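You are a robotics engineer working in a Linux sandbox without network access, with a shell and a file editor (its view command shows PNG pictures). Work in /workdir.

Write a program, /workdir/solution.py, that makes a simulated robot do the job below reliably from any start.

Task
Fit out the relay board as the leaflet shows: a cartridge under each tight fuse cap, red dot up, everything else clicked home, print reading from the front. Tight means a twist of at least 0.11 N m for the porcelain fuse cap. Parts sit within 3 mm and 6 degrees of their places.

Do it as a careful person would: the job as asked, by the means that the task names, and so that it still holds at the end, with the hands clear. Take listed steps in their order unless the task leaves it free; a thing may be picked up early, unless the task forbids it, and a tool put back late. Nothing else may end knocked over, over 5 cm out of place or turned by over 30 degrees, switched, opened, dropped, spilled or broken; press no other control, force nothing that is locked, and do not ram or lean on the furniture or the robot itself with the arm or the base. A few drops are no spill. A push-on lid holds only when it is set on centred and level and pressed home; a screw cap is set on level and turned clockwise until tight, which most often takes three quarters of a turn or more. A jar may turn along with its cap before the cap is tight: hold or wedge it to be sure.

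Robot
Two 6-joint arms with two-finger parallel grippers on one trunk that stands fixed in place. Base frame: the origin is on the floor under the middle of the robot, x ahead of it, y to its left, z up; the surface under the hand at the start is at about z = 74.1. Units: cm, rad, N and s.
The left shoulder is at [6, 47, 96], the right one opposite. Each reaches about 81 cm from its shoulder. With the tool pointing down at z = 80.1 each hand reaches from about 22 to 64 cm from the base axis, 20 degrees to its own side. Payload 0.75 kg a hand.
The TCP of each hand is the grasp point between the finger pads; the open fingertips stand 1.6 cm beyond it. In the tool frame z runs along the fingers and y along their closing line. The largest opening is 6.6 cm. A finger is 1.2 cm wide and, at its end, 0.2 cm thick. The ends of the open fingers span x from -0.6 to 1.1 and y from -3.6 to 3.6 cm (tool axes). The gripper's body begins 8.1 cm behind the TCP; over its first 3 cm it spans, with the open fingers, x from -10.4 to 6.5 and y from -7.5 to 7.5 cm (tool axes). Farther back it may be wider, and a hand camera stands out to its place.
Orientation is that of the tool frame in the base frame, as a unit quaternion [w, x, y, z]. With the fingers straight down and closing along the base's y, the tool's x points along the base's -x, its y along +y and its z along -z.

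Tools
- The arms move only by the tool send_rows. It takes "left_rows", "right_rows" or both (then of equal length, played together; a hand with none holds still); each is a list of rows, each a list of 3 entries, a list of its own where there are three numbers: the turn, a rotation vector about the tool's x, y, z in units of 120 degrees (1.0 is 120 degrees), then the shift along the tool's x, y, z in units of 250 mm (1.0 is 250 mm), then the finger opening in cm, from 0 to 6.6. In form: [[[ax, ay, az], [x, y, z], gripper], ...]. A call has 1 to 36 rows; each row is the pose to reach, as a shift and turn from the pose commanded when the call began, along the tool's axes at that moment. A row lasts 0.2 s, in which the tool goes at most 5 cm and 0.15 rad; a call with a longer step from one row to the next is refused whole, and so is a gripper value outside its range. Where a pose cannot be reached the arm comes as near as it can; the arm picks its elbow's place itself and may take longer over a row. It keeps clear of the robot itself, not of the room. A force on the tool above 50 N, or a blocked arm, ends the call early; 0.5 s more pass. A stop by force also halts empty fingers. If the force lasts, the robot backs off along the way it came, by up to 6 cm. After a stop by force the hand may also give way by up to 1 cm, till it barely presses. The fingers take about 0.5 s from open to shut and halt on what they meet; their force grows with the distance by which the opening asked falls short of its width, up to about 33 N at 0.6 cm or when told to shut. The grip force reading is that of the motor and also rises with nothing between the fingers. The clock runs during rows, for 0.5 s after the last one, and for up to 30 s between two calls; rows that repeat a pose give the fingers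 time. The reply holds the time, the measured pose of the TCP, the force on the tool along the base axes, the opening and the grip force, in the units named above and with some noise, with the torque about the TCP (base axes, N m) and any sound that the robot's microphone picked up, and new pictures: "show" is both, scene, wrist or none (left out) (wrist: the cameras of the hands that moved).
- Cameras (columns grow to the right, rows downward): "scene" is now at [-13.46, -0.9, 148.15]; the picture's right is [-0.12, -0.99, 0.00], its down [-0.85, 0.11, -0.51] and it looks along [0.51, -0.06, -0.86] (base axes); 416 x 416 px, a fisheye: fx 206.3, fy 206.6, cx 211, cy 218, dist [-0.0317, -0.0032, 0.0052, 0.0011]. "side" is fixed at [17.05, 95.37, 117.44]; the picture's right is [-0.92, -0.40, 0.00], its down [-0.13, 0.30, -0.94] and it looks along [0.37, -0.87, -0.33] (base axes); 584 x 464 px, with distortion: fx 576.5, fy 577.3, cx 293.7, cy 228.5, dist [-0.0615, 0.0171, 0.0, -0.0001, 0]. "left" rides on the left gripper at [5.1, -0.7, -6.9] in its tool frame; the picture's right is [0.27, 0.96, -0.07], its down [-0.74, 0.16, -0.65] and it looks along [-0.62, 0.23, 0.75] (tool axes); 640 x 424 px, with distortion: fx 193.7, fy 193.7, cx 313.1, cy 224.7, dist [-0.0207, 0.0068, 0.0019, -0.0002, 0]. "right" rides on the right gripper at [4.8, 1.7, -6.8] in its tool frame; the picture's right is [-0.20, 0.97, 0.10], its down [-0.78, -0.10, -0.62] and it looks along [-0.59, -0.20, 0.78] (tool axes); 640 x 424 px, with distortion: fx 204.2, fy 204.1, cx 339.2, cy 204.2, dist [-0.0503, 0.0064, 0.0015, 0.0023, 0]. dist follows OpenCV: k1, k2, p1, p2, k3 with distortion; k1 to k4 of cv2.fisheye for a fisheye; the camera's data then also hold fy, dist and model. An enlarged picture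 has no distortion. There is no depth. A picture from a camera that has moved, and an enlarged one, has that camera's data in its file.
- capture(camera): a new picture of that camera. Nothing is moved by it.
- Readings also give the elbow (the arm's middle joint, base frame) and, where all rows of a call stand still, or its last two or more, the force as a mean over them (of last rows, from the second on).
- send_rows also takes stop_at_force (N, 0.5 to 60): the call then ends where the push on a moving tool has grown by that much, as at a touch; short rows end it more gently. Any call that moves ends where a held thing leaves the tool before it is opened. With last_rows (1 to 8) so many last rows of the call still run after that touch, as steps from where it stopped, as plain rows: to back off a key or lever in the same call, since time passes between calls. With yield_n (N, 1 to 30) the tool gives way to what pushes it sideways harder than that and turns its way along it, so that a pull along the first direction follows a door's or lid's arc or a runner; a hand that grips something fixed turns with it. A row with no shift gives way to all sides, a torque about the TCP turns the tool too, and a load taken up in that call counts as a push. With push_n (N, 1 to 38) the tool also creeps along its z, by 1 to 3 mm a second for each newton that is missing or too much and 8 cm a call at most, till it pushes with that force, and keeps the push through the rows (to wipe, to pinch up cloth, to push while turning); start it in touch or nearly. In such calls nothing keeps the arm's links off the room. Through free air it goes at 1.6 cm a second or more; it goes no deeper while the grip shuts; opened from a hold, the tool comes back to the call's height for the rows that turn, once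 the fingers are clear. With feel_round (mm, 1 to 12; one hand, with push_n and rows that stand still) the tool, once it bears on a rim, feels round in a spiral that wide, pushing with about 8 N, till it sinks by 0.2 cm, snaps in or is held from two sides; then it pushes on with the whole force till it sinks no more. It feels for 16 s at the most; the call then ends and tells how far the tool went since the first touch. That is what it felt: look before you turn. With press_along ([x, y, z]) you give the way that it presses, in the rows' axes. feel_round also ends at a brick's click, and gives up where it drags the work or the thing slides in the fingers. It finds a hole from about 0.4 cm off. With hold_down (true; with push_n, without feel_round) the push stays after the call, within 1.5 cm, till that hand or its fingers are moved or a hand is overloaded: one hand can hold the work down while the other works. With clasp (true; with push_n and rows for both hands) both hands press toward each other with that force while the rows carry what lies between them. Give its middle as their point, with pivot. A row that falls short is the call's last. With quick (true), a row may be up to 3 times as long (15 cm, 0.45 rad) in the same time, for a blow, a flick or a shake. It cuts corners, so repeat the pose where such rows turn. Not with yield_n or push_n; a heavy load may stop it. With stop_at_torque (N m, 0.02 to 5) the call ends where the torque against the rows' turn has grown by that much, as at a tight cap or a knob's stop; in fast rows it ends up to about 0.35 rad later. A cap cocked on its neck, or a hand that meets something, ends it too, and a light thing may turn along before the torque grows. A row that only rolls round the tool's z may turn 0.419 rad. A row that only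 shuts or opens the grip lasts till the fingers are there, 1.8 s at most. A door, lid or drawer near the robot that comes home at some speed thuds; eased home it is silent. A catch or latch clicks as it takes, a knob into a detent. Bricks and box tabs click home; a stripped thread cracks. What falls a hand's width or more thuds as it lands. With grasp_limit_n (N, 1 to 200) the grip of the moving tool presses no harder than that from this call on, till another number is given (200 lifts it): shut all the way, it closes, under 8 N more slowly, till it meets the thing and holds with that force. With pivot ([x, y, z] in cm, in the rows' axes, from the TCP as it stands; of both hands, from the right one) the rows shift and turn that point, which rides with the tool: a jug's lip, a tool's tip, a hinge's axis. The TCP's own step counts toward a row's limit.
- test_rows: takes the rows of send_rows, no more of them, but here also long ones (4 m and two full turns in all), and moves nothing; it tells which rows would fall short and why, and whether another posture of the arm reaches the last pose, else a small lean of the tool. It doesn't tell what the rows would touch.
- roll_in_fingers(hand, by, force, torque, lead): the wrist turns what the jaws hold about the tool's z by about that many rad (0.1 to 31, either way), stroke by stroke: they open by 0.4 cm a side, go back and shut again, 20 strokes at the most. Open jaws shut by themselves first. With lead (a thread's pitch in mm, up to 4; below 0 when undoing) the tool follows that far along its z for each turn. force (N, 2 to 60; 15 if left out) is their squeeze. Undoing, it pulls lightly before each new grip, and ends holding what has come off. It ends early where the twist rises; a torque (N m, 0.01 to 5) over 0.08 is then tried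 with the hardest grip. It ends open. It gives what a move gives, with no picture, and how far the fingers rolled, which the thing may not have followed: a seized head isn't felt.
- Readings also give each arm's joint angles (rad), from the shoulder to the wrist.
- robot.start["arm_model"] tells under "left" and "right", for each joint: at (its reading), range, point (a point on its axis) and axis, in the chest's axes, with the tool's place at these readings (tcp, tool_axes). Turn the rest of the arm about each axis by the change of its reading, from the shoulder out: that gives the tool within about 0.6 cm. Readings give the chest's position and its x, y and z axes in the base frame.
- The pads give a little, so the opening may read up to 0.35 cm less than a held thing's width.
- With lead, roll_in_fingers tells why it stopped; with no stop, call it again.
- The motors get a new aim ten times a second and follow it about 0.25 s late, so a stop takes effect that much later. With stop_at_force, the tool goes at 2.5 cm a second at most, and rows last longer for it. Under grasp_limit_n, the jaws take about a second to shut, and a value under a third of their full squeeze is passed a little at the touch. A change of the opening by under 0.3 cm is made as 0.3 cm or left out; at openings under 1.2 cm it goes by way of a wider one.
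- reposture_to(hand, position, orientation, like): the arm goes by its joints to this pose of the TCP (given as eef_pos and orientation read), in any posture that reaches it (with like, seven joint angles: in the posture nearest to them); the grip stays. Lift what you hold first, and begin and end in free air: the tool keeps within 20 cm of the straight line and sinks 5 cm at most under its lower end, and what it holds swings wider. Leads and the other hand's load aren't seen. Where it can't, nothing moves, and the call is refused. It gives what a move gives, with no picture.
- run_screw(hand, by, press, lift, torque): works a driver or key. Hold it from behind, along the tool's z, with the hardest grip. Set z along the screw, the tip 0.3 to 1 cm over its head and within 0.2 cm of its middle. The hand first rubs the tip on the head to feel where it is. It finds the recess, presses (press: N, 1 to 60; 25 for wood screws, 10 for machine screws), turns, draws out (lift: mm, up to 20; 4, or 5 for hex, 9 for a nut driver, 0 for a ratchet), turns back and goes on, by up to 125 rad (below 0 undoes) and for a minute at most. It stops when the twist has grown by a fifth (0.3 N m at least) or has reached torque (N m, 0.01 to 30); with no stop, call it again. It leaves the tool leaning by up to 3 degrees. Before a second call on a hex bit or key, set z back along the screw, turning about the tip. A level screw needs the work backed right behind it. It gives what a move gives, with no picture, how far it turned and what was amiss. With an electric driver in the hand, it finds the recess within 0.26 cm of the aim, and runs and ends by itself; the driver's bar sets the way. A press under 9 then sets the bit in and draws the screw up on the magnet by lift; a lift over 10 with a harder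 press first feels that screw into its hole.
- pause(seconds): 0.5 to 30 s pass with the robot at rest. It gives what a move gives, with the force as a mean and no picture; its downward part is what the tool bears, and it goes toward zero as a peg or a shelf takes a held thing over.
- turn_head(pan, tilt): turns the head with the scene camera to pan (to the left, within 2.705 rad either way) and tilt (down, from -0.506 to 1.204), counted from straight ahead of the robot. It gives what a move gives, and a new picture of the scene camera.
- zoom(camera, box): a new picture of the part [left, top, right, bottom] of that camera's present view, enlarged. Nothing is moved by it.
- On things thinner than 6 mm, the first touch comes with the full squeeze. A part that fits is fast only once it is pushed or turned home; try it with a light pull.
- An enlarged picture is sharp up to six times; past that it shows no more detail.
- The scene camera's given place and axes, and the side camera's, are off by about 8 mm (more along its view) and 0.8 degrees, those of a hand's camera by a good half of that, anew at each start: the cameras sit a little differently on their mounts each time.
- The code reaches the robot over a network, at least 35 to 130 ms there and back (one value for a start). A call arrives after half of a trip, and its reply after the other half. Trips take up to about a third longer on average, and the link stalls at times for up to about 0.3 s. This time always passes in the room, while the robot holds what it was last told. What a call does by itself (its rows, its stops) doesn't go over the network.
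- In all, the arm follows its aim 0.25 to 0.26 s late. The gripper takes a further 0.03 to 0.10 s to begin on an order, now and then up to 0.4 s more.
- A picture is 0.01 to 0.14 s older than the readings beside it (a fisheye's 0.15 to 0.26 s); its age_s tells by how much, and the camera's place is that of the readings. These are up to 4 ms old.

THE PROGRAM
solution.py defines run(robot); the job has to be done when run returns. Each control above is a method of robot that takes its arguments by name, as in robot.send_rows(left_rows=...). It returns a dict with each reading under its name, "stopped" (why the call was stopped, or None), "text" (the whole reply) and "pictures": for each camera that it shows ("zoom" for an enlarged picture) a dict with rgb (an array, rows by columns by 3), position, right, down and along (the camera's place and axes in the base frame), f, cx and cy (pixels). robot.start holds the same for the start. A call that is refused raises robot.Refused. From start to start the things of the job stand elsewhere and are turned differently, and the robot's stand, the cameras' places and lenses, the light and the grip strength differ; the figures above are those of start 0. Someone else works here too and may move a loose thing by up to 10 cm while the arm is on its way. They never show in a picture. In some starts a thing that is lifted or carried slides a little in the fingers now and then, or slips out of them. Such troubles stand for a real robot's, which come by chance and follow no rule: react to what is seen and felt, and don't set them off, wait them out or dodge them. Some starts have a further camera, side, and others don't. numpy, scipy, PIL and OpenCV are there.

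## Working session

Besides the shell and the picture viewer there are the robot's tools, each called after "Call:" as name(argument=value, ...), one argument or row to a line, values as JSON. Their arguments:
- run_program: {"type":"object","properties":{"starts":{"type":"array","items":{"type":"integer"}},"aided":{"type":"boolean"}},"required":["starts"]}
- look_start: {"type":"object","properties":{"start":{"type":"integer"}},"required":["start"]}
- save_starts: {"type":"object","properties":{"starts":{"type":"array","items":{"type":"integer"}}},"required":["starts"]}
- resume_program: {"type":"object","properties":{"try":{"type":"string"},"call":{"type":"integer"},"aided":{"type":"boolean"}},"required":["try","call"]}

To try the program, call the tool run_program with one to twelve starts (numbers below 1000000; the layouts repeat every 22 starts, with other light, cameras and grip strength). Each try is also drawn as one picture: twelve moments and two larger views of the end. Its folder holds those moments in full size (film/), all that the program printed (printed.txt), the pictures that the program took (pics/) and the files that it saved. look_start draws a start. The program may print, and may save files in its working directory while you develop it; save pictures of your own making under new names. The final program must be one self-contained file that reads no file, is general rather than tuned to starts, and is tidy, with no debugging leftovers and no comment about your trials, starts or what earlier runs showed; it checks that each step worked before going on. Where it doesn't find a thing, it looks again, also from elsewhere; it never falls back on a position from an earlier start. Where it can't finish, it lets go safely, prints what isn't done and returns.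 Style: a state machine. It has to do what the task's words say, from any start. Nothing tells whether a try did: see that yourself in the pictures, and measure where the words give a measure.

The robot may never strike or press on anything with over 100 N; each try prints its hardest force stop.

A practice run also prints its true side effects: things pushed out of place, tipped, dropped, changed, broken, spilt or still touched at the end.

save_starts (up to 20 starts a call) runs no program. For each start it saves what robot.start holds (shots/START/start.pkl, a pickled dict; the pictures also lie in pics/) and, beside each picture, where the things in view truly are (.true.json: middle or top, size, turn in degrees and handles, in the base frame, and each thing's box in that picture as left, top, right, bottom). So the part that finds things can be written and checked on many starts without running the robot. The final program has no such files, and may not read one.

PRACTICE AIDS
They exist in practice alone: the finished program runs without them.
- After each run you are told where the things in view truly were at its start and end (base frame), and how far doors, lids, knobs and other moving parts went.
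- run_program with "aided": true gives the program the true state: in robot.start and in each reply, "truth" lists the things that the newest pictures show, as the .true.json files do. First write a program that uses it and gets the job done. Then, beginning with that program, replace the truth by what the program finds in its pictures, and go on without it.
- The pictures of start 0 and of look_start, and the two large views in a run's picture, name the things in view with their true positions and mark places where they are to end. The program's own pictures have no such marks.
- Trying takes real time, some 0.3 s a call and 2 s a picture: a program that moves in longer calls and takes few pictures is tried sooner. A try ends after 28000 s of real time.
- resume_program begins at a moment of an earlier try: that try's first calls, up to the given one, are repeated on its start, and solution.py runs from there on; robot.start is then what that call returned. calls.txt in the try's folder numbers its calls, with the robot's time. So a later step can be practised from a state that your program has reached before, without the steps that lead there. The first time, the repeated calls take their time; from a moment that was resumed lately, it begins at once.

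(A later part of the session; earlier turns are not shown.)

```bash
cd /workdir && cat src/h_job.py; cat dev/lib.py dev/ed.py dev/lg.sh dev/sum.py
```

```text
# --------------------------------------------------------------------------- the job

HEAD_POSES = [(0.1, 0.85), (-0.25, 0.95), (0.45, 0.75)]
# Where a hand looks at the board from: towards its own side, away, up, then yaw and tilt.
VIEWPOINTS = [(8, -14, 16, 0, 10), (-2, -10, 13, 50, 20), (16, 0, 12, 85, 10), (4, 0, 13, 30, 30),
              (8, -16, 12, -35, 0), (2, -12, 13, 0, 45)]
ATTEMPTS, SETBACKS = 12, 30
FULL_GRIP, TWISTING_GRIPS = 200, (14, 18, 24, 200)
TIGHT = 0.11


class Head:
    """The scene camera."""

    def __init__(self, robot):
        self.robot, self.poses = robot, itertools.cycle(HEAD_POSES)

    def turn(self):
        pan, tilt = next(self.poses)
        self.picture = self.robot.turn_head(pan=pan, tilt=tilt)["pictures"]["scene"]

    def look(self, point, radius):
        picture, seen = self.picture, apply(inv(camera_pose(self.picture)), point)
        middle = unit(seen[:2]) * np.arctan2(norm(seen[:2]), seen[2]) * picture["f"] + (picture["cx"], picture["cy"])
        box = zoom_box(picture, middle, radius * picture["f"] / norm(seen))
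        return View.of(self.robot.zoom(camera="scene", box=box)["pictures"]["zoom"])


class Job:
    """The state machine. A state is a method that returns the next state; a `Setback` leads to `recover`."""

    def __init__(self, robot):
        self.robot, self.bench, self.head = robot, Bench(), Head(robot)
        self.arms = [Arm(robot, name) for name in ("left", "right")]
        self.attempts = collections.Counter()
        self.arm, self.move, self.hold, self.setbacks = self.arms[0], None, None, 0

    def run(self, state):
        while state:
            try:
                state = state()
            except (Setback, self.robot.Refused) as trouble:
                print("Setback:", trouble)
                state = self.recover

    # ----- shared steps

    def park(self, arm):
        rest = hand_pose((28, 60 * arm.side, 106), 25 * arm.side)
        if norm(arm.error(rest, PAD)[:3]) > 5:
            arm.follow(route(arm, rest, self.bench.obstacles()))

    def travel(self, arm, goal):
        for other in self.arms:
            if other is not arm:
                self.park(other)
        self.arm = arm
        if self.hold is None:
            arm.follow(route(arm, goal, self.bench.obstacles()))
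        else:
            shape = self.move.part.kind.shape
            load = apply(self.hold, lattice(shape.low, shape.high, 2))
            arm.follow(route(arm, goal, self.bench.obstacles(self.move.part), load), 0.55)

    def surroundings(self, part):
        return [self.arm.fingers(), *self.bench.scene(part)]

    def is_holding(self):
        return self.hold is not None and self.arm.opening == 0 and abs(self.arm.width + 0.1 - self.move.grasp.width) < 0.4

    def measure_hold(self):
        """Finds how the part sits in the fingers."""
        arm, part, shape = self.arm, self.move.part, self.move.part.kind.shape
        if not self.is_holding():
            raise Setback(f"the {part.kind.name} is not in the fingers")
        guess, pads = arm.tool @ self.hold, inv(self.hold) @ pose(PAD)
        view, others = arm.look(apply(guess, shape.middle), shape.radius + 1), self.surroundings(part)
        view = view if part.kind.is_slender else view.reduced(2)
        kept = fit_edges([view], shape, guess, guess, spread(0.03, (0.15, 0.3, 0.3), pads), others, (6, 3))
        slid = fit_edges([view], shape, guess, guess, spread((0.4, 0.03, 0.4), (0.3, 8, 0.3), pads), others, (24, 12, 6, 3))
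        self.fits = kept[1], slid[1], to_vector(inv(kept[0]) @ slid[0]) * np.repeat([10, 57], 3)
        part.place, share = slid if slid[1] > kept[1] + 0.15 else kept
        self.hold = inv(arm.tool) @ part.place
        return share

    def measure_board(self):
        """The correction that takes the board to where this hand's camera sees it now."""
        bench, view = self.bench, self.arm.look()
        doubt = spread(0.25, 0.8, inv(bench.board) @ self.arm.tool)
        others = [self.arm.fingers(), *bench.things()]
        place, share = fit_edges([view], bench.board_shape, bench.board, bench.board, doubt, others, (8, 3))
        self.board_share = share
        return place @ inv(bench.board) if share > 0.35 else np.eye(4)

    def tool_for(self, height):
        """The tool's pose that holds the part this far over its goal."""
        return shift(z=height) @ self.correction @ self.move.goal @ inv(self.hold)

    def height(self):
        """How far the held part is over its goal."""
        return -self.arm.error(self.tool_for(0), self.hold[:3, 3])[2]

    @property
    def entry(self):
        """How far over its goal the part meets its socket."""
        kind = self.move.part.kind
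        return (kind.entry - kind.home) * self.bench.scale * (self.move.purpose == "fit")

    def is_entered(self):
        return self.height() < self.entry - 0.27

    def bring(self, height):
        self.arm.move(self.tool_for(height))
        self.arm.settle(self.tool_for(height), self.hold[:3, 3])

    def push(self, force):
        self.arm.push(self.tool_for(self.height()), self.hold[:3, 3], force)

    # ----- states

    def wake(self):
        for arm in self.arms:
            arm.find_aim()
            arm.move(shift(z=max(102 - arm.tool[2, 3], 1)) @ arm.tool)
            self.park(arm)
        return self.find_board

    def find_board(self):
        for _ in HEAD_POSES:
            self.head.turn()
            if self.bench.find_board(self.head.look(self.bench.board[:3, 3], 25)):
                return self.calibrate
        print("Nothing is done: the relay board was not found.")
        return None

    def calibrate(self):
        for arm in self.arms:
            for index, (x, y, z, yaw, tilt) in enumerate(VIEWPOINTS):
                arm.opening = 2.5 if index in (0, 4) else OPEN
                self.travel(arm, self.bench.board @ hand_pose((-x * arm.side, y, z), 90 - yaw * arm.side, tilt))
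                if arm.opening < OPEN:
                    self.bench.sight_fingers(arm)
                    arm.grip(OPEN)
                self.bench.sight_board(arm)
        return self.survey

    def survey(self):
        bench = self.bench
        for arm in self.arms:
            self.park(arm)
        self.views = views = [self.head.look((x, y, bench.table), 10) for x in (62, 36) for y in (42, 24, 6, -12, -30)]
        bench.anchor(views)
        bench.review(views)
        for leads, kind in itertools.product((8, 30), bench.kinds):
            if bench.missing(kind):
                bench.find_parts(views, kind, leads)
        bench.map_clutter(from_above(views, bench.table))
        return self.choose

    def open_seats(self):
        return [(kind, seat) for kind in self.bench.kinds for seat in kind.seats
                if not any(part.kind is kind and part.seat == seat for part in self.bench.parts)]

    def choose(self):
        for kind, seat in self.open_seats():
            self.attempts[kind, seat] += 1
            is_empty = kind.fastening == "thread" and not any(part.seat == seat for part in self.bench.parts)
            if self.attempts[kind, seat] > ATTEMPTS or is_empty:
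                continue
            moves = [plan_move(self.bench, self.arms, part, seat) for part in self.bench.parts
                     if part.kind is kind and not part.seat]
            self.seat, self.move = seat, min(moves, key=lambda move: move.cost, default=None)
            if moves and np.isfinite(self.move.cost):
                return self.inspect
            self.attempts[kind, seat] += 4
            return self.survey
        return self.finish

    def inspect(self):
        """Looks at the part from just before it: it may not be where it was."""
        part, grasp, arm, shape = self.move.part, self.move.grasp, self.move.grasp.arm, self.move.part.kind.shape
        arm.opening = OPEN
        self.travel(arm, part.place @ self.move.spin @ grasp.pose @ shift(z=-HOVER))
        view, others = arm.look(part.middle, shape.radius + 2.5), self.surroundings(part)
        score, place = recognise(view, part.kind, part.place, 2, others)
        if score < LIKELY:
            self.bench.parts.remove(part)
            return self.survey
        place, _ = fit_edges([view], shape, place, place, spread((0.3, 0.3, 0.04), (0.3, 0.3, 3)), others, (6, 3))
        change, part.place = to_vector(inv(part.place) @ place), place
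        if norm(change[:3]) > 0.8 or norm(change[3:]) > 7 * DEG:
            return self.choose
        return self.drag if self.move.purpose == "drag" else self.take

    def drag(self):
        arm, touch = self.arm, self.move.grasp
        start, end = self.move.part.place @ touch.pose, self.move.goal @ touch.pose
        arm.grip(touch.width)
        arm.move(shift(z=1) @ start)
        for place, height in ((start, -0.7), (end, -0.7), (end, 3)):
            arm.move(shift(z=height) @ place, 0.2, free=False)
        return self.survey

    def take(self):
        arm, grasp = self.arm, self.move.grasp
        tool = self.move.part.place @ self.move.spin @ grasp.pose
        arm.grip(grasp.width + 2.5 * FINGER_ROOM)
        arm.settle(tool @ shift(z=-2.6), PAD, 0.15)
        arm.settle(tool, PAD, 0.08, 0.13)
        arm.grip(0, grasp_limit_n=FULL_GRIP)
        missed = inv(arm.tool) @ tool
        self.hold = pose(apply(missed, PAD) * [1, 0, 1], (0, to_vector(missed)[4], 0)) @ inv(grasp.pose @ pose(PAD))
        if not self.is_holding():
            raise Setback(f"the {self.move.part.kind.name} was missed")
        self.correction, self.misses, arm.sounds = np.eye(4), 0, ""
        way = (self.move.goal - self.move.part.place)[:3, 3]
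        return self.fasten if self.move.purpose == "fit" and norm(way[:2]) < 0.3 and self.is_entered() else self.carry

    def carry(self):
        self.travel(self.arm, self.tool_for(self.entry + 2.5))
        self.measure_hold()
        return self.align if self.move.purpose == "fit" else self.set_down

    def set_down(self):
        self.bring(0.8)
        self.measure_hold()
        self.arm.move(self.tool_for(-0.15), 0.15, free=False)
        return self.release

    def put_aside(self):
        """The part cannot be fitted as it is held: it goes to a free spot, to be taken anew."""
        part, obstacles = self.move.part, self.bench.obstacles(self.move.part)
        grasp = dataclasses.replace(self.move.grasp, pose=inv(self.hold))
        spots = [(*rate(grasp, part.kind, spot, obstacles), spot) for spot in free_spots(part.kind, obstacles)]
        cost, spin, spot = min(spots, key=lambda option: option[0])
        self.move, self.correction = Move(part, grasp, spin, spot @ spin, cost, "rescue"), np.eye(4)
        return self.carry

    def align(self):
        self.bring(self.entry + 0.7)
        share = self.measure_hold()
        self.correction = self.measure_board()
        if share < 0.25 or self.misses > 2:
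            return self.put_aside
        self.arm.settle(self.tool_for(self.entry + 0.55), self.hold[:3, 3], upwards=0.35)
        return self.insert

    def insert(self):
        self.arm.move(self.tool_for(self.entry - 0.65), 0.15, free=False)
        if not self.is_entered():
            self.push(5)
        if not self.is_entered():
            self.misses += 1
            return self.align
        rest = self.move.part.kind.rest * self.bench.scale
        if self.entry > rest + 1.7:
            self.bring(rest + 0.8)
        self.arm.move(self.tool_for(rest), 0.15, free=False)
        return self.fasten

    def fasten(self):
        fastening = self.move.part.kind.fastening
        self.is_fast = fastening == "none"
        return {"none": self.release, "click": self.press, "thread": self.screw}[fastening]

    def press(self):
        """Presses harder step by step, and once more after the snap."""
        for force in (8, 15, 22, 29, 36):
            snapped = "snap" in self.arm.sounds
            self.push(force)
            if snapped:
                break
        self.push(3)
        self.is_fast = "snap" in self.arm.sounds or self.height() < 0.15
        return self.release

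    def screw(self):
        """Turns the cap stroke by stroke, till the fingers slip on it at well over the torque asked for."""
        arm, grasp, obstacles = self.arm, self.move.grasp, self.bench.obstacles(self.move.part)
        _, first, last = stroke_range(grasp, self.move.goal, obstacles)
        self.push(3)
        top, lead = self.height(), THREAD_LENGTH * self.bench.scale / (2 * np.pi * THREAD_TURNS)
        turned, idle, twists = 0.0, [0.08], []

        def tool(yaw, angle):
            return shift(z=max(top - lead * angle, 0)) @ self.correction @ self.move.goal @ turn(z=yaw) @ grasp.pose

        def sweep(yaws, angles):
            arm.follow([arm.reach(tool(*step)) for step in zip(yaws, angles)], 0.9, free=False)
            return arm.torque[2]

        yaws = np.linspace(first, last, 16)
        while len(twists) < 8 and sum(twist > 1.8 * TIGHT for twist in twists) < 2:
            if turned:
                arm.grip(grasp.width + 2.5 * FINGER_ROOM)
                sweep(yaws[::-1], np.full(len(yaws), turned))
                arm.settle(tool(first, turned), PAD, 0.15, 0.25)
            arm.grip(0, grasp_limit_n=TWISTING_GRIPS[len(twists) // 2])
            if not self.is_holding():
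                raise Setback("the fuse cap is not in the fingers")
            angles = turned + first - yaws
            turned = angles[-1]
            if lead * turned < top - 0.1 and idle[-1] < np.median(idle) + TIGHT:
                idle.append(sweep(yaws, angles))
            else:
                twists.append(max(map(sweep, np.split(yaws, 4), np.split(angles, 4))) - np.median(idle))
        self.twists = np.round(idle, 2), np.round(twists, 2), turned / DEG, top
        self.is_fast = max(twists) > 1.4 * TIGHT
        return self.release

    def release(self):
        arm, part = self.arm, self.move.part
        arm.grip(self.move.grasp.width + 2 * FINGER_ROOM)
        part.place, self.hold = self.move.goal, None
        arm.move(arm.tool @ shift(z=-HOVER + 1), free=False)
        return self.verify if self.move.purpose == "fit" else self.choose

    def verify(self):
        """Measures the part in its seat, now that the fingers have let go."""
        part, shape = self.move.part, self.move.part.kind.shape
        self.arm.grip(min(self.arm.opening + 1.5, OPEN))
        home = self.measure_board() @ part.place
        view, others = self.arm.look(part.middle, shape.radius + 1.5), self.surroundings(part)
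        view = view if part.kind.is_slender else view.reduced(2)
        slack, least = (1.1, 0.3) if part.kind.fastening == "none" else (0.22, 0.15)
        fits = [fit_edges([view], shape, guess, guess, spread((0.03, 0.03, 0.2), 0.4), others, (8, 4))
                for guess in (shift(z=height) @ home for height in np.arange(0, slack + 0.2, 0.35))]
        place, share = max(fits, key=lambda fit: fit[1] - 0.15 * fit[0][2, 3])
        error = to_vector(inv(home) @ place)
        self.verdict = error * np.repeat([10, 57], 3), share, self.is_fast
        if self.is_fast and share > least and norm(error[:2]) < 0.25 and error[2] < slack and norm(error[3:]) < 5 * DEG:
            part.seat = self.seat
        else:
            part.place = part.place @ from_vector(error)
        return self.choose

    def recover(self):
        """Gets the hand free, with the part if it is in the air, and takes stock."""
        arm, self.setbacks = self.arm, self.setbacks + 1
        if self.setbacks > SETBACKS + 3:
            return self.report
        keeps = self.is_holding() and self.move.purpose != "rescue" and not self.is_entered()
        if not keeps:
            self.hold = None
            arm.grip(arm.width + 2 * FINGER_ROOM)
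        if arm.tool[2, 3] < self.bench.table + 14:
            arm.move(shift(z=4) @ arm.tool, free=False)
        if not arm.aim_known:
            arm.find_aim()
        return self.put_aside if keeps else self.survey if self.setbacks < SETBACKS else self.finish

    def finish(self):
        for arm in self.arms:
            self.park(arm)
        return self.report

    def report(self):
        for kind, seat in self.open_seats():
            print(f"Not done: {kind.name} {sorted(kind.seats).index(seat) + 1} of {len(kind.seats)}.")
        if not self.open_seats():
            print("The relay board is fitted out.")


def run(robot):
    job = Job(robot)
    job.run(job.wake)
import os;os.environ['OPENBLAS_NUM_THREADS']='1'
"""dev loader: builds the sources with tunable numbers"""
import re,glob,sys,types,numpy as np,json,cv2,pickle,time,os
PAT=re.compile(r'(?<![\w])_\((-?[\d.]+)\)')
def source(upto='z'):
    return ''.join(open(f).read() for f in sorted(glob.glob('/workdir/src/*.py')) if os.path.basename(f)[0]<=upto)
def plain(src): return PAT.sub(r'\1',src)
def module(upto='z'):
    m=types.ModuleType('S');sys.modules['S']=m;src=plain(source(upto));open('/workdir/tmp/_S.py','w').write(src)
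    exec(compile(src,'/workdir/tmp/_S.py','exec'),m.__dict__);return m
class Tun:
    def __init__(s,S):
        s.S=S;s.text=open('/workdir/src/c_models.py').read()
        ms=list(PAT.finditer(s.text));s.v=np.array([float(m.group(1)) for m in ms])
        s.line=[s.text[:m.start()].count('\n')+1 for m in ms]
        k=iter(range(9999));s.code=compile(PAT.sub(lambda m:'_V[%d]'%next(k),s.text),'models','exec')
    def make(s,expr,v=None,scale=1.):
        g=dict(s.S.__dict__);g['_V']=s.v if v is None else v;exec(s.code,g);return eval(expr,g).finish(scale)
    def jac(s,expr):
        p0=s.make(expr).points;J={}
        for i in range(len(s.v)):
            v=s.v.copy();v[i]+=1e-3
            g=dict(s.S.__dict__);g['_V']=v;exec(s.code,g);d=(np.array(eval(expr,g).points)-p0)/1e-3
            if abs(d).max()>1e-6:J[i]=d
        return J
    def save(s):
        k=iter(range(9999));open('/workdir/src/c_models.py','w').write(PAT.sub(lambda m:'_(%s)'%(round(float(s.v[next(k)]),3)+0.0),s.text))
def load(f):
    c=json.load(open(f[:-4]+'.json'))
    c={k:(np.array(v) if isinstance(v,list) else v) for k,v in c.items()}
    c['rgb']=cv2.imread(f)[...,::-1].copy();c['file']=f
    return c
def groups(run,S):
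    """views grouped by camera pose"""
    G=[]
    for f in sorted(glob.glob(f'/workdir/runs/{run}/pics/*.png'),key=lambda f:int(os.path.basename(f).split('_')[0])):
        c=load(f)
        if c.get('model')=='fisheye': continue
        if c.get('model')=='radial':
            K=np.array([[c['f'],0,c['cx']-.5],[0,c['fy'],c['cy']-.5],[0,0,1]]);I=K.copy();I[1,1]=c['f']
            c['rgb']=cv2.remap(c['rgb'],*cv2.initUndistortRectifyMap(K,c['dist'].astype(float),None,I,c['rgb'].shape[1::-1],cv2.CV_32FC1),cv2.INTER_CUBIC,borderMode=cv2.BORDER_REPLICATE)
        v=S.View.of(c);v.given=v.camera.copy();v.name=run[:3]+'/'+os.path.basename(f)[:-4]
        for g in G[::-1][:1]+[g for g in G if 'side' in g[0].name]:
            if 'zoom' in f and np.linalg.norm(g[0].given[:3,3]-v.given[:3,3])<0.3: g.append(v);break
        else: G.append([v])
    return G
def overlay(S,view,things,k=1,others=()):
    im=cv2.resize(view.rgb.clip(0,255).astype(np.uint8),None,fx=k,fy=k,interpolation=cv2.INTER_CUBIC)
    for shape,T in things:
        o=S.Outline(view,shape,T,others,step=3./min(k,1.5));m=o.search(T,3).misses(T)
        for p,e in zip(view.pixels(S.apply(T,o.points)),m):
            cv2.circle(im,tuple((((p+.5)*k-.5)*16).astype(int).tolist()),10,(0,255,0) if abs(e)<1 else (255,0,0),-1,cv2.LINE_AA,4)
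    cv2.putText(im,getattr(view,'name',''),(2,12),0,0.45,(255,255,0),1)
    return im
def mont(ims,cols,out='/workdir/tmp/m.png'):
    h=max(i.shape[0] for i in ims);w=max(i.shape[1] for i in ims)
    M=np.zeros((h*((len(ims)+cols-1)//cols),w*cols,3),np.uint8)
    for k,i in enumerate(ims): M[k//cols*h:k//cols*h+i.shape[0],k%cols*w:k%cols*w+i.shape[1]]=np.clip(i,0,255)
    cv2.imwrite(out,M[...,::-1])
np.set_printoptions(precision=2,suppress=True,linewidth=170)
AB={'auxiliary contact block':'aux','blue plug-in relay':'B','orange plug-in relay':'O','duct cover':'duct','fuse cartridge':'ca','green terminal block':'gT','orange terminal block':'oT','plug-in timer':'T','porcelain fuse cap':'cap'}
def truth0(s):
    th={}
    for f in glob.glob(f'/workdir/shots/{s}/pics/*.true.json'):
        for t in json.load(open(f))['things']: th[(t['name'],tuple(t['centre']))]=t
    return list(th.values())
def snaps(run,S):
    out=[]
    for d in pickle.load(open(f'/workdir/runs/{run}/snap.pkl','rb')):
        d=types.SimpleNamespace(**d);un=lambda v:S.View(cv2.imdecode(v[0],1),*v[1:])
        d.get=(lambda d=d:un(d.view)) if hasattr(d,'view') else (lambda d=d:[un(v) for v in d.tiles]);out.append(d)
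    return out
_B={}
def bench_of(d,S):
    if d.scale not in _B: _B[d.scale]=S.Bench();_B[d.scale].resize(d.scale)
    b=_B[d.scale];b.board=d.board;b.parts=[S.Part(b.kinds[k],P,s) for k,P,s in d.parts];return b
def crop(im,w,h): H,W=im.shape[:2];return im[max(H//2-h//2,0):H//2+h//2,max(W//2-w//2,0):W//2+w//2]
def job_at(run,n,S=None):
    """the Job as it was at the last state line <= n (module incl. debug layer)"""
    m=types.ModuleType('S');sys.modules['S']=m;src=plain(source())+'\n'+open('/workdir/dev/dbg.py').read().replace("open('log.txt','a').write(LOG[-1]+'\\n')","print(LOG[-1])")
    open('/workdir/tmp/_D.py','w').write(src);exec(compile(src,'/workdir/tmp/_D.py','exec'),m.__dict__)
    st=pickle.load(open(f'/workdir/runs/{run}/states.pkl','rb'));n=max(k for k in st if k<=n)
    robot=types.SimpleNamespace(start=pickle.load(open(f'/workdir/shots/{int(run.split("start")[1])%22}/start.pkl','rb')))
    j=m.Job(robot);j.state=m.restore(j,st[n],st.get(-1)).__name__;return m,j
"""tiny patch helper: ed(file, old, new)"""
def ed(f,old,new):
    import glob
    f=glob.glob(f'/workdir/src/{f}_*.py')[0] if len(f)==1 else f
    s=open(f).read();assert s.count(old)==1,(f,s.count(old),old[:60]);open(f,'w').write(s.replace(old,new))
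def edfun(f,name,new):
    """replace a whole def (or class) by name"""
    import glob,ast
    f=glob.glob(f'/workdir/src/{f}_*.py')[0] if len(f)==1 else f
    s=open(f).read();n=[x for x in ast.walk(ast.parse(s)) if getattr(x,'name',None)==name and isinstance(x,(ast.FunctionDef,ast.ClassDef))];assert len(n)==1,(name,len(n))
    L=s.split('\n');a=min([n[0].lineno]+[d.lineno for d in n[0].decorator_list]);L[a-1:n[0].end_lineno]=new.strip('\n').split('\n');open(f,'w').write('\n'.join(L))
#!/bin/bash
# lg.sh RUN FROM TO [width]
awk -v a=$2 -v b=$3 '/^#/{n=substr($1,2)+0} n>=a && n<=b' /workdir/runs/$1/log.txt | grep -vE " (choose|fasten)$" | sed -E 's/ t[0-9]+ r[0-9]+//; s/  +/ /g; s/(hold \[[^]]*\] [0-9.]+ [0-9.]+) \[[^]]*\]/\1/' | cut -c1-${4:-130}
"""sum.py RUNPREFIX [max] : one line per start, plus troubles"""
import sys,glob,re
for d in sorted(glob.glob(f'/workdir/runs/{sys.argv[1]}*'),key=lambda d:int(d.split('start')[-1])):
    L=open(d+'/log.txt').read().split('\n');st=[l for l in L if l.startswith('#')];c=lambda w:sum(l.split()[3]==w for l in st)
    print(d.split('/')[-1],st[-1][:28],'ok',sum('VERDICT' in l and ' ok ' in l for l in L),*(f'{w[:4]} {c(w)}' for w in('survey','inspect','drag','set_down','align','put_aside','hunt','search') if c(w)))
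    cur='';seen=set()
    for l in L:
        if l.startswith('#'):
            n=' '.join(l.split()[::3][:2])
            if 'inspect' in l: cur=' '.join(l.split('cost')[0].split()[4:])
        m=re.match(r'  hold \[(.*?)\]',l);k=re.match(r'  seen (\S+)',l)
        if re.search(r'SETBACK|BAD|missing \[\(|Error|TIME|heard: (?!snap$)',l) or (m and max(abs(float(x)) for x in m.group(1).split())>3) or (k and float(k.group(1))<1.05):
            key=(cur,re.sub(r'[-\d. ]+','',l))
            if key not in seen and len(seen)<int((sys.argv+[7])[2]): print('    ',n,cur,'|',l.strip()[:48 if m or k else 120])
            seen.add(key)
```

```bash
cd /workdir && python dev/sum.py 019 6 | cut -c1-170; cat tmp/x_set.py
```

```text
019_start7 #1314 t1922 r1696 report ok 16 surv 9 insp 34 drag 3 set_ 4 alig 25 put_ 3
     #368 align fuse cap fit left | hold [-2.0 -0.1 0.0 0.1 5.5 -0.0] 0.25 0.49 [-2.
     #388 insert fuse cap fit left | SETBACK the hand does not get to its place
     #403 survey fuse cap fit left | missing [('fuse cap', 1)]
     #895 inspect duct cover fit left | seen 0.20 [6.0 -16.8 -0.0 -0.0 0.0 16.7]
     #898 survey duct cover fit left | missing [('fuse cap', 1)]
     #951 survey duct cover drag right | missing [('fuse cap', 1)]
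019_start8 #1522 t1984 r1877 report ok 14 surv 20 insp 35 drag 12 set_ 7 alig 37 put_ 5
     #741 insert fuse cap fit left | SETBACK the hand does not get to its place
     #756 survey fuse cap fit left | missing [('fuse cap', 2)]
     #855 carry timer fit right | hold [11.0 0.2 -3.9 0.1 -8.9 -0.1] 0.21 0.40 [11
     #906 carry timer stage left | SETBACK stopped in row 5 (left hand): the held thing left the tool; the commanded pose is now the measured one
     #910 survey timer stage left | missing [('fuse cap', 2)]
     #1240 survey duct cover drag right | missing [('fuse cap', 2)]
019_start10 #1252 t2160 r1988 report ok 15 surv 22 insp 41 drag 19 alig 16
     #490 verify contact block fit right | VERDICT contact block BAD [ 0.39 -0.03  1.56  0.13 -0.24  0.41] 0.60 False
     #517 take timer fit right | SETBACK the hand does not get to its place
     #821 verify duct cover fit right | VERDICT duct cover BAD [-0.01 -0.25 -0.21 -0.09  0.04 -0.41] 0.67 False
     #827 inspect duct cover fit left | seen 0.85 [0.0 -2.2 0.0 0.0 0.0 2.9]
     #829 survey duct cover fit left | missing [('duct cover', 1)]
     #847 survey duct cover drag right | missing [('duct cover', 1)]
019_start11 #979 t1576 r1453 report ok 17 surv 2 insp 20 set_ 2 alig 17
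     #550 inspect contact block fit left | seen 0.76 [-8.4 19.4 -0.0 -0.0 -0.0 178.2]
019_start13 #1345 t2090 r1770 report ok 15 surv 5 insp 32 drag 2 set_ 13 alig 27 put_ 10
     #128 verify fuse cartridge fit left | VERDICT fuse cartridge BAD [ 0.07 -0.2   0.35  0.31  0.09 -0.  ] 0.13 True
     #142 align fuse cartridge fit left | SETBACK the hand does not get to its place
     #517 inspect fuse cartridge fit left | seen 0.71 [-16.3 4.9 -0.0 0.0 -0.0 -0.0]
     #1169 carry duct cover stage right | hold [-0.7 -0.3 -4.1 -0.1 0.8 -0.1] 0.61 0.89 [-
019_start14 #1343 t2066 r1787 report ok 15 surv 6 insp 36 drag 2 set_ 13 alig 27 put_ 11
     #83 verify fuse cartridge fit left | VERDICT fuse cartridge BAD [ 0.03 -0.5  -1.71  0.64  0.04  0.  ] 0.22 True
     #96 align fuse cartridge fit left | SETBACK the hand does not get to its place
     #990 inspect orange relay fit left | seen 0.05 [2.0 -19.7 0.0 0.0 0.0 -165.0]
     #1259 carry orange terminal block fit left | SETBACK stopped in row 8 (left hand): the held thing left the tool; the commanded pose is now the measured one
     #1299 release orange terminal block fit left | SETBACK stopped in row 6 (left hand): the force on the tool passed its limit at 50 N (the readings are from after the 
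019_start15 #981 t1492 r1415 report ok 13 surv 18 insp 24 drag 2 set_ 3 alig 17
     #242 release fuse cap fit left | SETBACK the arm fell short
     #246 survey fuse cap fit left | missing [('fuse cap', 1)]
     #289 insert fuse cap fit left | SETBACK the hand does not get to its place
     #731 inspect orange relay stage right | seen 0.56 [1.9 19.9 -0.0 -0.0 -0.0 48.0]
     #734 survey orange relay stage right | missing [('fuse cap', 3), ('orange relay', 1)]
     #829 survey duct cover drag right | missing [('fuse cap', 3), ('orange relay', 1)]
019_start16 #1022 t1631 r1368 report ok 17 surv 2 insp 23 drag 1 set_ 3 alig 18
019_start17 #1142 t1821 r1644 report ok 17 surv 10 insp 30 drag 9 set_ 2 alig 17
     #708 carry blue relay fit left | hold [2.3 0.3 -2.3 0.1 -4.2 0.0] 0.21 0.70 [ 2.2
019_start18 #1111 t1885 r1877 report ok 14 surv 18 insp 33 drag 7 set_ 2 alig 15
     #294 carry fuse cap fit left | hold [-0.8 -0.3 -3.1 -0.1 4.0 0.0] 0.17 0.42 [-0
     #316 insert fuse cap fit left | SETBACK the hand does not get to its place
     #327 recover fuse cap fit left | #328 send_rows: heard: thud
     #330 survey fuse cap fit left | missing [('fuse cap', 1)]
     #547 carry timer fit right | SETBACK stopped in row 7 (right hand): the held thing left the tool; the commanded pose is now the measured one
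     #550 survey timer fit right | missing [('fuse cap', 1), ('timer', 1)]
019_start19 #1576 t2252 r2033 report ok 12 surv 29 insp 39 drag 13 set_ 6 alig 31 put_ 4
     #328 screw fuse cap fit left | SETBACK the fuse cap is not in the fingers
     #427 insert fuse cap fit left | SETBACK the hand does not get to its place
     #441 survey fuse cap fit left | missing [('fuse cap', 1)]
     #452 inspect fuse cap stage left | seen 0.44 [-12.7 -6.4 -0.0 -0.0 0.0 0.0]
     #455 survey fuse cap stage left | missing [('fuse cap', 2)]
     #604 align contact block fit left | hold [-1.5 -3.1 -0.2 -4.1 2.1 -0.1] 0.27 0.49 [-
019_start20 #2088 t2815 r2461 report ok 16 surv 10 insp 40 set_ 12 alig 63 put_ 11
     #302 insert fuse cap fit left | SETBACK the hand does not get to its place
     #1303 release contact block fit right | #1305 send_rows: heard: pop | stopped in row 4 (right hand): the force on the tool passed its limit at 51 N (the reading
     #1303 release contact block fit right | SETBACK stopped in row 4 (right hand): the force on the tool passed its limit at 51 N (the readings are from after the s
     #1372 release timer fit right | SETBACK stopped in row 5 (right hand): the force on the tool passed its limit at 50 N (the readings are from after the s
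     #1374 recover timer fit right | #1376 send_rows: heard: pop
     #1377 survey timer fit right | missing [('fuse cap', 1)]
@wrapm(Arm,'follow')
def _(s,go,path,*a):
    q=s.joints.copy();a0=s.aim.copy();go();g=s.forward(path[-1])
    log('    mv want',(path[-1]-q)/DEG,'aim',(s.aim-a0)/DEG,'miss',(s.joints-path[-1])/DEG,'mm',-s.error(g,PAD)[:3]*10)
Job.fasten=lambda s:None
Job.recover=lambda s:None
```

```bash
cd /workdir && head -60 runs/020_start18/log.txt | cut -c1-200
```

```text
   #1 capture: taken
   #2 capture: taken
#299 t511 r282 align
    mv want [-1.05 -1.2   6.7   6.95 -6.18 -7.3 ] aim [-1.01 -3.24  7.77  6.99 -6.41 -7.21] miss [ 0.1  -0.19  0.58 -0.3  -0.31 -0.15] mm [-1.    0.86 -1.87]
    mv want [-0.    0.    0.    0.24 -0.34  0.01] aim [ 0.    0.    0.   -0.01 -0.6   0.  ] miss [-0.14  0.01  0.01 -0.02  0.34 -0.01] mm [-1.48 -0.29 -0.51]
    mv want [ 0.01  0.    0.    0.48 -0.22 -0.16] aim [ 0.    0.    0.    0.47  0.11 -0.29] miss [ 0.01  0.03 -0.12 -0.47  0.15  0.28] mm [-0.69 -0.4  -0.41]
    mv want [ 0.    0.    0.    0.34 -0.05 -0.14] aim [ 0.    0.    0.   -0.13  0.11  0.13] miss [-0.    0.    0.   -0.34  0.05  0.14] mm [-0.74 -0.4  -0.61]
    mv want [ 0.    0.    0.    0.34 -0.05 -0.14] aim [0. 0. 0. 0. 0. 0.] miss [-0.    0.    0.   -0.34  0.05  0.14] mm [-0.74 -0.4  -0.61]
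    mv want [ 0.    0.    0.    0.34 -0.05 -0.14] aim [0. 0. 0. 0. 0. 0.] miss [-0.    0.    0.   -0.34  0.05  0.14] mm [-0.74 -0.4  -0.61]
    mv want [ 0.    0.    0.    0.34 -0.05 -0.14] aim [0. 0. 0. 0. 0. 0.] miss [ 0.    0.01 -0.01 -0.33  0.03  0.14] mm [-0.64 -0.4  -0.61]
    mv want [ 0.    0.    0.    0.31 -0.03 -0.13] aim [ 0.    0.    0.   -0.03  0.    0.01] miss [-0.01 -0.02  0.03 -0.31 -0.04  0.13] mm [-0.64 -0.61 -0.44]
    mv want [ 0.    0.    0.    0.34  0.02 -0.14] aim [ 0.    0.    0.    0.02  0.   -0.01] miss [-0.    0.    0.   -0.34 -0.02  0.14] mm [-0.63 -0.61 -0.54]
    mv want [ 0.    0.    0.    0.34  0.02 -0.14] aim [0. 0. 0. 0. 0. 0.] miss [-0.    0.    0.   -0.34 -0.02  0.14] mm [-0.63 -0.61 -0.54]
  bring 5.54 at 5.44 [0.77 0.72] F [ 3.88 -3.32 -1.62]
  hold [0.2 0.2 -0.0 -0.0 -0.1 0.0] 0.42 0.40 [ 0.03 -0.08  0.1  -0.04 -0.34 -0.01] w 3.46 3.61
  board [0.2 -0.9 -0.2 -0.0 -0.1 -0.1] 0.73
    mv want [ 0.    0.    0.    0.22 -0.21 -0.08] aim [ 0.    0.    0.   -0.12 -0.25  0.06] miss [-0.    0.    0.   -0.22  0.21  0.08] mm [-0.78  0.28 -0.56]
    mv want [ 0.    0.    0.    0.22 -0.21 -0.08] aim [0. 0. 0. 0. 0. 0.] miss [-0.    0.    0.   -0.22  0.21  0.08] mm [-0.78  0.28 -0.56]
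    mv want [ 0.    0.    0.    0.22 -0.21 -0.08] aim [0. 0. 0. 0. 0. 0.] miss [-0.    0.    0.   -0.22  0.21  0.08] mm [-0.78  0.28 -0.56]
    mv want [ 0.    0.    0.    0.22 -0.21 -0.08] aim [0. 0. 0. 0. 0. 0.] miss [-0.    0.    0.   -0.22  0.21  0.08] mm [-0.78  0.28 -0.56]
    mv want [ 0.    0.    0.    0.22 -0.21 -0.08] aim [0. 0. 0. 0. 0. 0.] miss [-0.    0.    0.   -0.22  0.21  0.08] mm [-0.78  0.28 -0.56]
    mv want [ 0.    0.    0.    0.22 -0.21 -0.08] aim [0. 0. 0. 0. 0. 0.] miss [-0.    0.    0.   -0.22  0.21  0.08] mm [-0.78  0.28 -0.56]
    mv want [ 0.    0.    0.    0.22 -0.21 -0.08] aim [0. 0. 0. 0. 0. 0.] miss [-0.    0.    0.   -0.22  0.21  0.08] mm [-0.78  0.28 -0.56]
    mv want [ 0.    0.    0.    0.22 -0.21 -0.08] aim [0. 0. 0. 0. 0. 0.] miss [-0.    0.    0.   -0.22  0.21  0.08] mm [-0.78  0.28 -0.56]
    mv want [ 0.    0.    0.    0.22 -0.21 -0.08] aim [0. 0. 0. 0. 0. 0.] miss [-0.    0.    0.   -0.22  0.21  0.08] mm [-0.78  0.28 -0.56]
#320 t528 r295 insert
    mv want [-0.01  1.35 -0.11  0.64 -0.77 -0.98] aim [ 0.    3.18 -0.44  0.42 -0.56 -0.9 ] miss [-0.19 -0.38 -0.01  0.16  0.05  0.01] mm [-0.41 -1.89  4.57]
  push 5 h 3.92 [ 3.64  1.68  7.21 -0.02 -0.46 -0.09] F [ 1.03 -1.86  6.62]
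    mv want [ 0.29  1.51  0.69  1.4  -2.2  -1.67] aim [ 0.11  1.21  0.63  2.09 -2.74 -2.45] miss [-0.27 -1.16 -0.58  0.72  0.17  0.81] mm [ 3.06 -4.23 18.01]
    mv want [ 0.27  1.16  0.58 -0.72 -0.17 -0.81] aim [ 0.04  0.05  0.05 -0.48 -0.01 -0.05] miss [-0.05 -1.3  -0.2   0.79 -0.41  0.58] mm [ 4.4  -2.94 17.73]
    mv want [ 0.05  1.3   0.2  -0.79  0.41 -0.58] aim [ 0.01  0.05  0.03 -0.05  0.27 -0.05] miss [-0.03 -1.32 -0.2   0.91 -0.22 -0.11] mm [ 4.5  -2.04 17.92]
    mv want [ 0.03  1.32  0.2  -0.91  0.22  0.11] aim [ 0.02  0.05  0.03 -0.05  0.01  0.37] miss [-0.01 -1.29 -0.29  0.79 -0.21  0.18] mm [ 4.59 -2.15 17.92]
    mv want [ 0.01  1.29  0.29 -0.79  0.21 -0.18] aim [ 0.    0.05  0.02 -0.05  0.03 -0.36] miss [ 0.01 -1.3  -0.28  0.77 -0.21 -0.22] mm [ 4.69 -1.97 17.92]
    mv want [-0.01  1.3   0.28 -0.77  0.21  0.22] aim [ 0.    0.05  0.04 -0.05  0.03  0.3 ] miss [ 0.07 -1.38 -0.13  0.63 -0.44  0.18] mm [ 4.79 -1.98 17.84]
    mv want [-0.07  1.38  0.13 -0.63  0.44 -0.18] aim [-0.28  0.05  0.02 -0.05  0.07 -0.26] miss [ 0.05 -1.2  -0.53  0.51 -0.04  0.18] mm [ 4.86 -1.99 17.92]
    mv want [-0.05  1.2   0.53 -0.51  0.04 -0.18] aim [-0.01  0.05  0.07 -0.05  0.   -0.02] miss [ 0.1  -1.63  0.39  0.78 -0.9  -0.39] mm [ 4.63 -1.79 17.95]
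    mv want [-0.1   1.63 -0.39 -0.78  0.9   0.39] aim [-0.03  0.05 -1.04 -0.05  0.06  0.27] miss [ 0.06 -1.13 -0.7   0.33  0.04  0.58] mm [ 4.94 -2.2  17.82]
    mv want [-0.06  1.13  0.7  -0.33 -0.04 -0.58] aim [ 0.01  0.05  0.99 -0.05 -0.43 -0.24] miss [ 0.05 -1.37 -0.09  0.79 -0.51 -0.11] mm [ 4.91 -2.07 17.84]
SETBACK the hand does not get to its place
#332 t546 r310 <lambda>
```

```bash
cd /workdir && cat tmp/v1.py; for r in 019_start18:270:330 019_start7:345:400 019_start15:262:300; do IFS=: read a b c <<< "$r"; echo == $a; dev/lg.sh $a $b $c 120; done
```

```text
import sys;sys.path.insert(0,'dev')
from lib import *
S=module('h');ims=[]
for a in sys.argv[2:]:
    run,n=a.split(':');run=run if '_' in run else '017_start'+run
    d=[d for d in snaps(run,S) if d.n>=int(n) and hasattr(d,'view')][0];b=bench_of(d,S);v=d.get();v.name=f'{a} #{d.n}'
    p=b.parts[d.cur];P=p.place if d.hold is None else d.tool@d.hold
    ims.append(overlay(S,v,[(p.kind.shape,P)],1,[(S.fingers_shape(d.width),d.tool),*b.scene(p)]));print(a,d.scale,v.size)
mont(ims,int(sys.argv[1]))
== 019_start18
#281 release
#283 verify
 board [0.4 -0.0 -0.7 -0.0 0.1 0.0] 0.76
 VERDICT fuse cap ok [-0.03 0. 0.07 -0.18 -0.21 -0.01] 0.64 True
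#286 inspect fuse cap fit left cost 5.15 tilt 35 [65.02 43.11]
 seen 1.68 [-0.8 -0.2 -0.0 0.0 -0.0 0.0]
#288 take
#294 carry
 hold [-0.8 -0.3 -3.1 -0.1 4.0 0.0] 0.17 0.42 w 3.46 3.61
#296 align
 bring 5.54 at 5.56 [0.48 0.11] F [-0.4 0.4 -1.7]
 hold [-0.1 -0.1 -0.2 -0.1 -0.1 0.1] 0.45 0.37 w 3.46 3.61
 board [0.2 -0.7 -0.2 -0.0 -0.1 -0.1] 0.71
#316 insert
SETBACK the hand does not get to its place
#327 recover
 #328 send_rows: heard: thud
#330 survey
 missing [('fuse cap', 1)]
== 019_start7
#345 align
 bring 5.37 at 5.42 [0.96 0.85] F [ 1.78 -1.32 -2.24]
 hold [0.3 0.2 0.1 -0.0 -0.2 0.0] 0.58 0.60 w 3.42 3.49
 board [0.6 -0.2 -0.1 0.0 -0.2 -0.1] 0.68
#366 insert
 push 5 h 4.41 [ 0.32 -0.86 3.14 -0.48 -0.19 0.4 ] F [-1.1 0.38 8.92]
#368 align
 bring 5.37 at 5.36 [-0.14 0.53] F [ 4.71 -3.99 -1.77]
 hold [-2.0 -0.1 0.0 0.1 5.5 -0.0] 0.25 0.49 w 3.42 3.49
 board [0.3 -0.2 -0.3 0.0 -0.2 -0.1] 0.67
#388 insert
 push 5 h 4.38 [ 1.71 -0.57 1.8 -0.22 -0.29 0.16] F [-2.44 1.89 9.17]
SETBACK the hand does not get to its place
#400 recover
== 019_start15
#272 carry
 hold [0.2 0.0 0.1 -0.0 -0.1 0.0] 0.52 0.54 w 3.15 3.21
#274 align
 bring 5.00 at 5.17 [0.3 0.14] F [ 0.2 0.6 -1.7]
 hold [-0.1 0.2 -0.2 -0.0 -0.1 0.0] 0.54 0.55 w 3.15 3.21
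 board [-0.1 -0.5 -0.1 -0.1 -0.7 -0.2] 0.64
#289 insert
SETBACK the hand does not get to its place
#300 recover
```

```bash
cd /workdir && python - <<'E'
import sys;sys.path.insert(0,'dev')
from lib import *
S=module('h')
ims=[]
for run,a,b in(('019_start18',294,316),('019_start7',345,388),('019_start15',274,289)):
    D=[d for d in snaps(run,S) if a<=d.n<=b and hasattr(d,'view')];print(run,[d.n for d in D],D[0].scale)
    for d in D:
        b_=bench_of(d,S);v=d.get();v.name=f'{run} #{d.n}';p=b_.parts[d.cur];P=d.tool@d.hold
        print(d.n,v.focal,(S.inv(b_.board)@P)[:3,3]/d.scale,S.lean_of(P)*57.3)
        if v.focal>350: ims.append(overlay(S,v,[(p.kind.shape,P)]+[q.thing for q in b_.parts if q.seat and 'cart' in q.kind.name and S.norm((q.place-P)[:2,3])<2],1,[(S.fingers_shape(d.width),d.tool)]))
mont(ims,3)
E
```

```text
019_start18 [296, 307, 308] 1.0750263420784245
296 530.6 [-7.05  7.83  8.94] 0.568387362266814
307 540.8 [-6.99  7.96  7.47] 0.2254910103983589
308 175.0 [-6.98  7.95  7.45] 0.2974118023891245
019_start7 [345, 356, 357, 379, 380] 1.038352233659661
345 594.7 [-7.05  8.06  9.13] 0.21897738721953686
356 596.8 [-6.92  7.91  7.52] 0.5582366649774427
357 187.5 [-6.94  7.94  7.53] 0.37197033342095165
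379 598.4 [-6.93  8.07  7.45] 0.2473713159841441
380 187.5 [-6.91  7.88  7.45] 5.533707575459843
019_start15 [274, 281, 282] 0.9551402012650457
274 576.2 [-0.99  7.88  9.19] 0.49761843331587174
281 576.5 [-0.99  7.97  7.71] 0.21633419228370904
282 201.9 [-1.01  7.95  7.69] 0.15216853751499348
```

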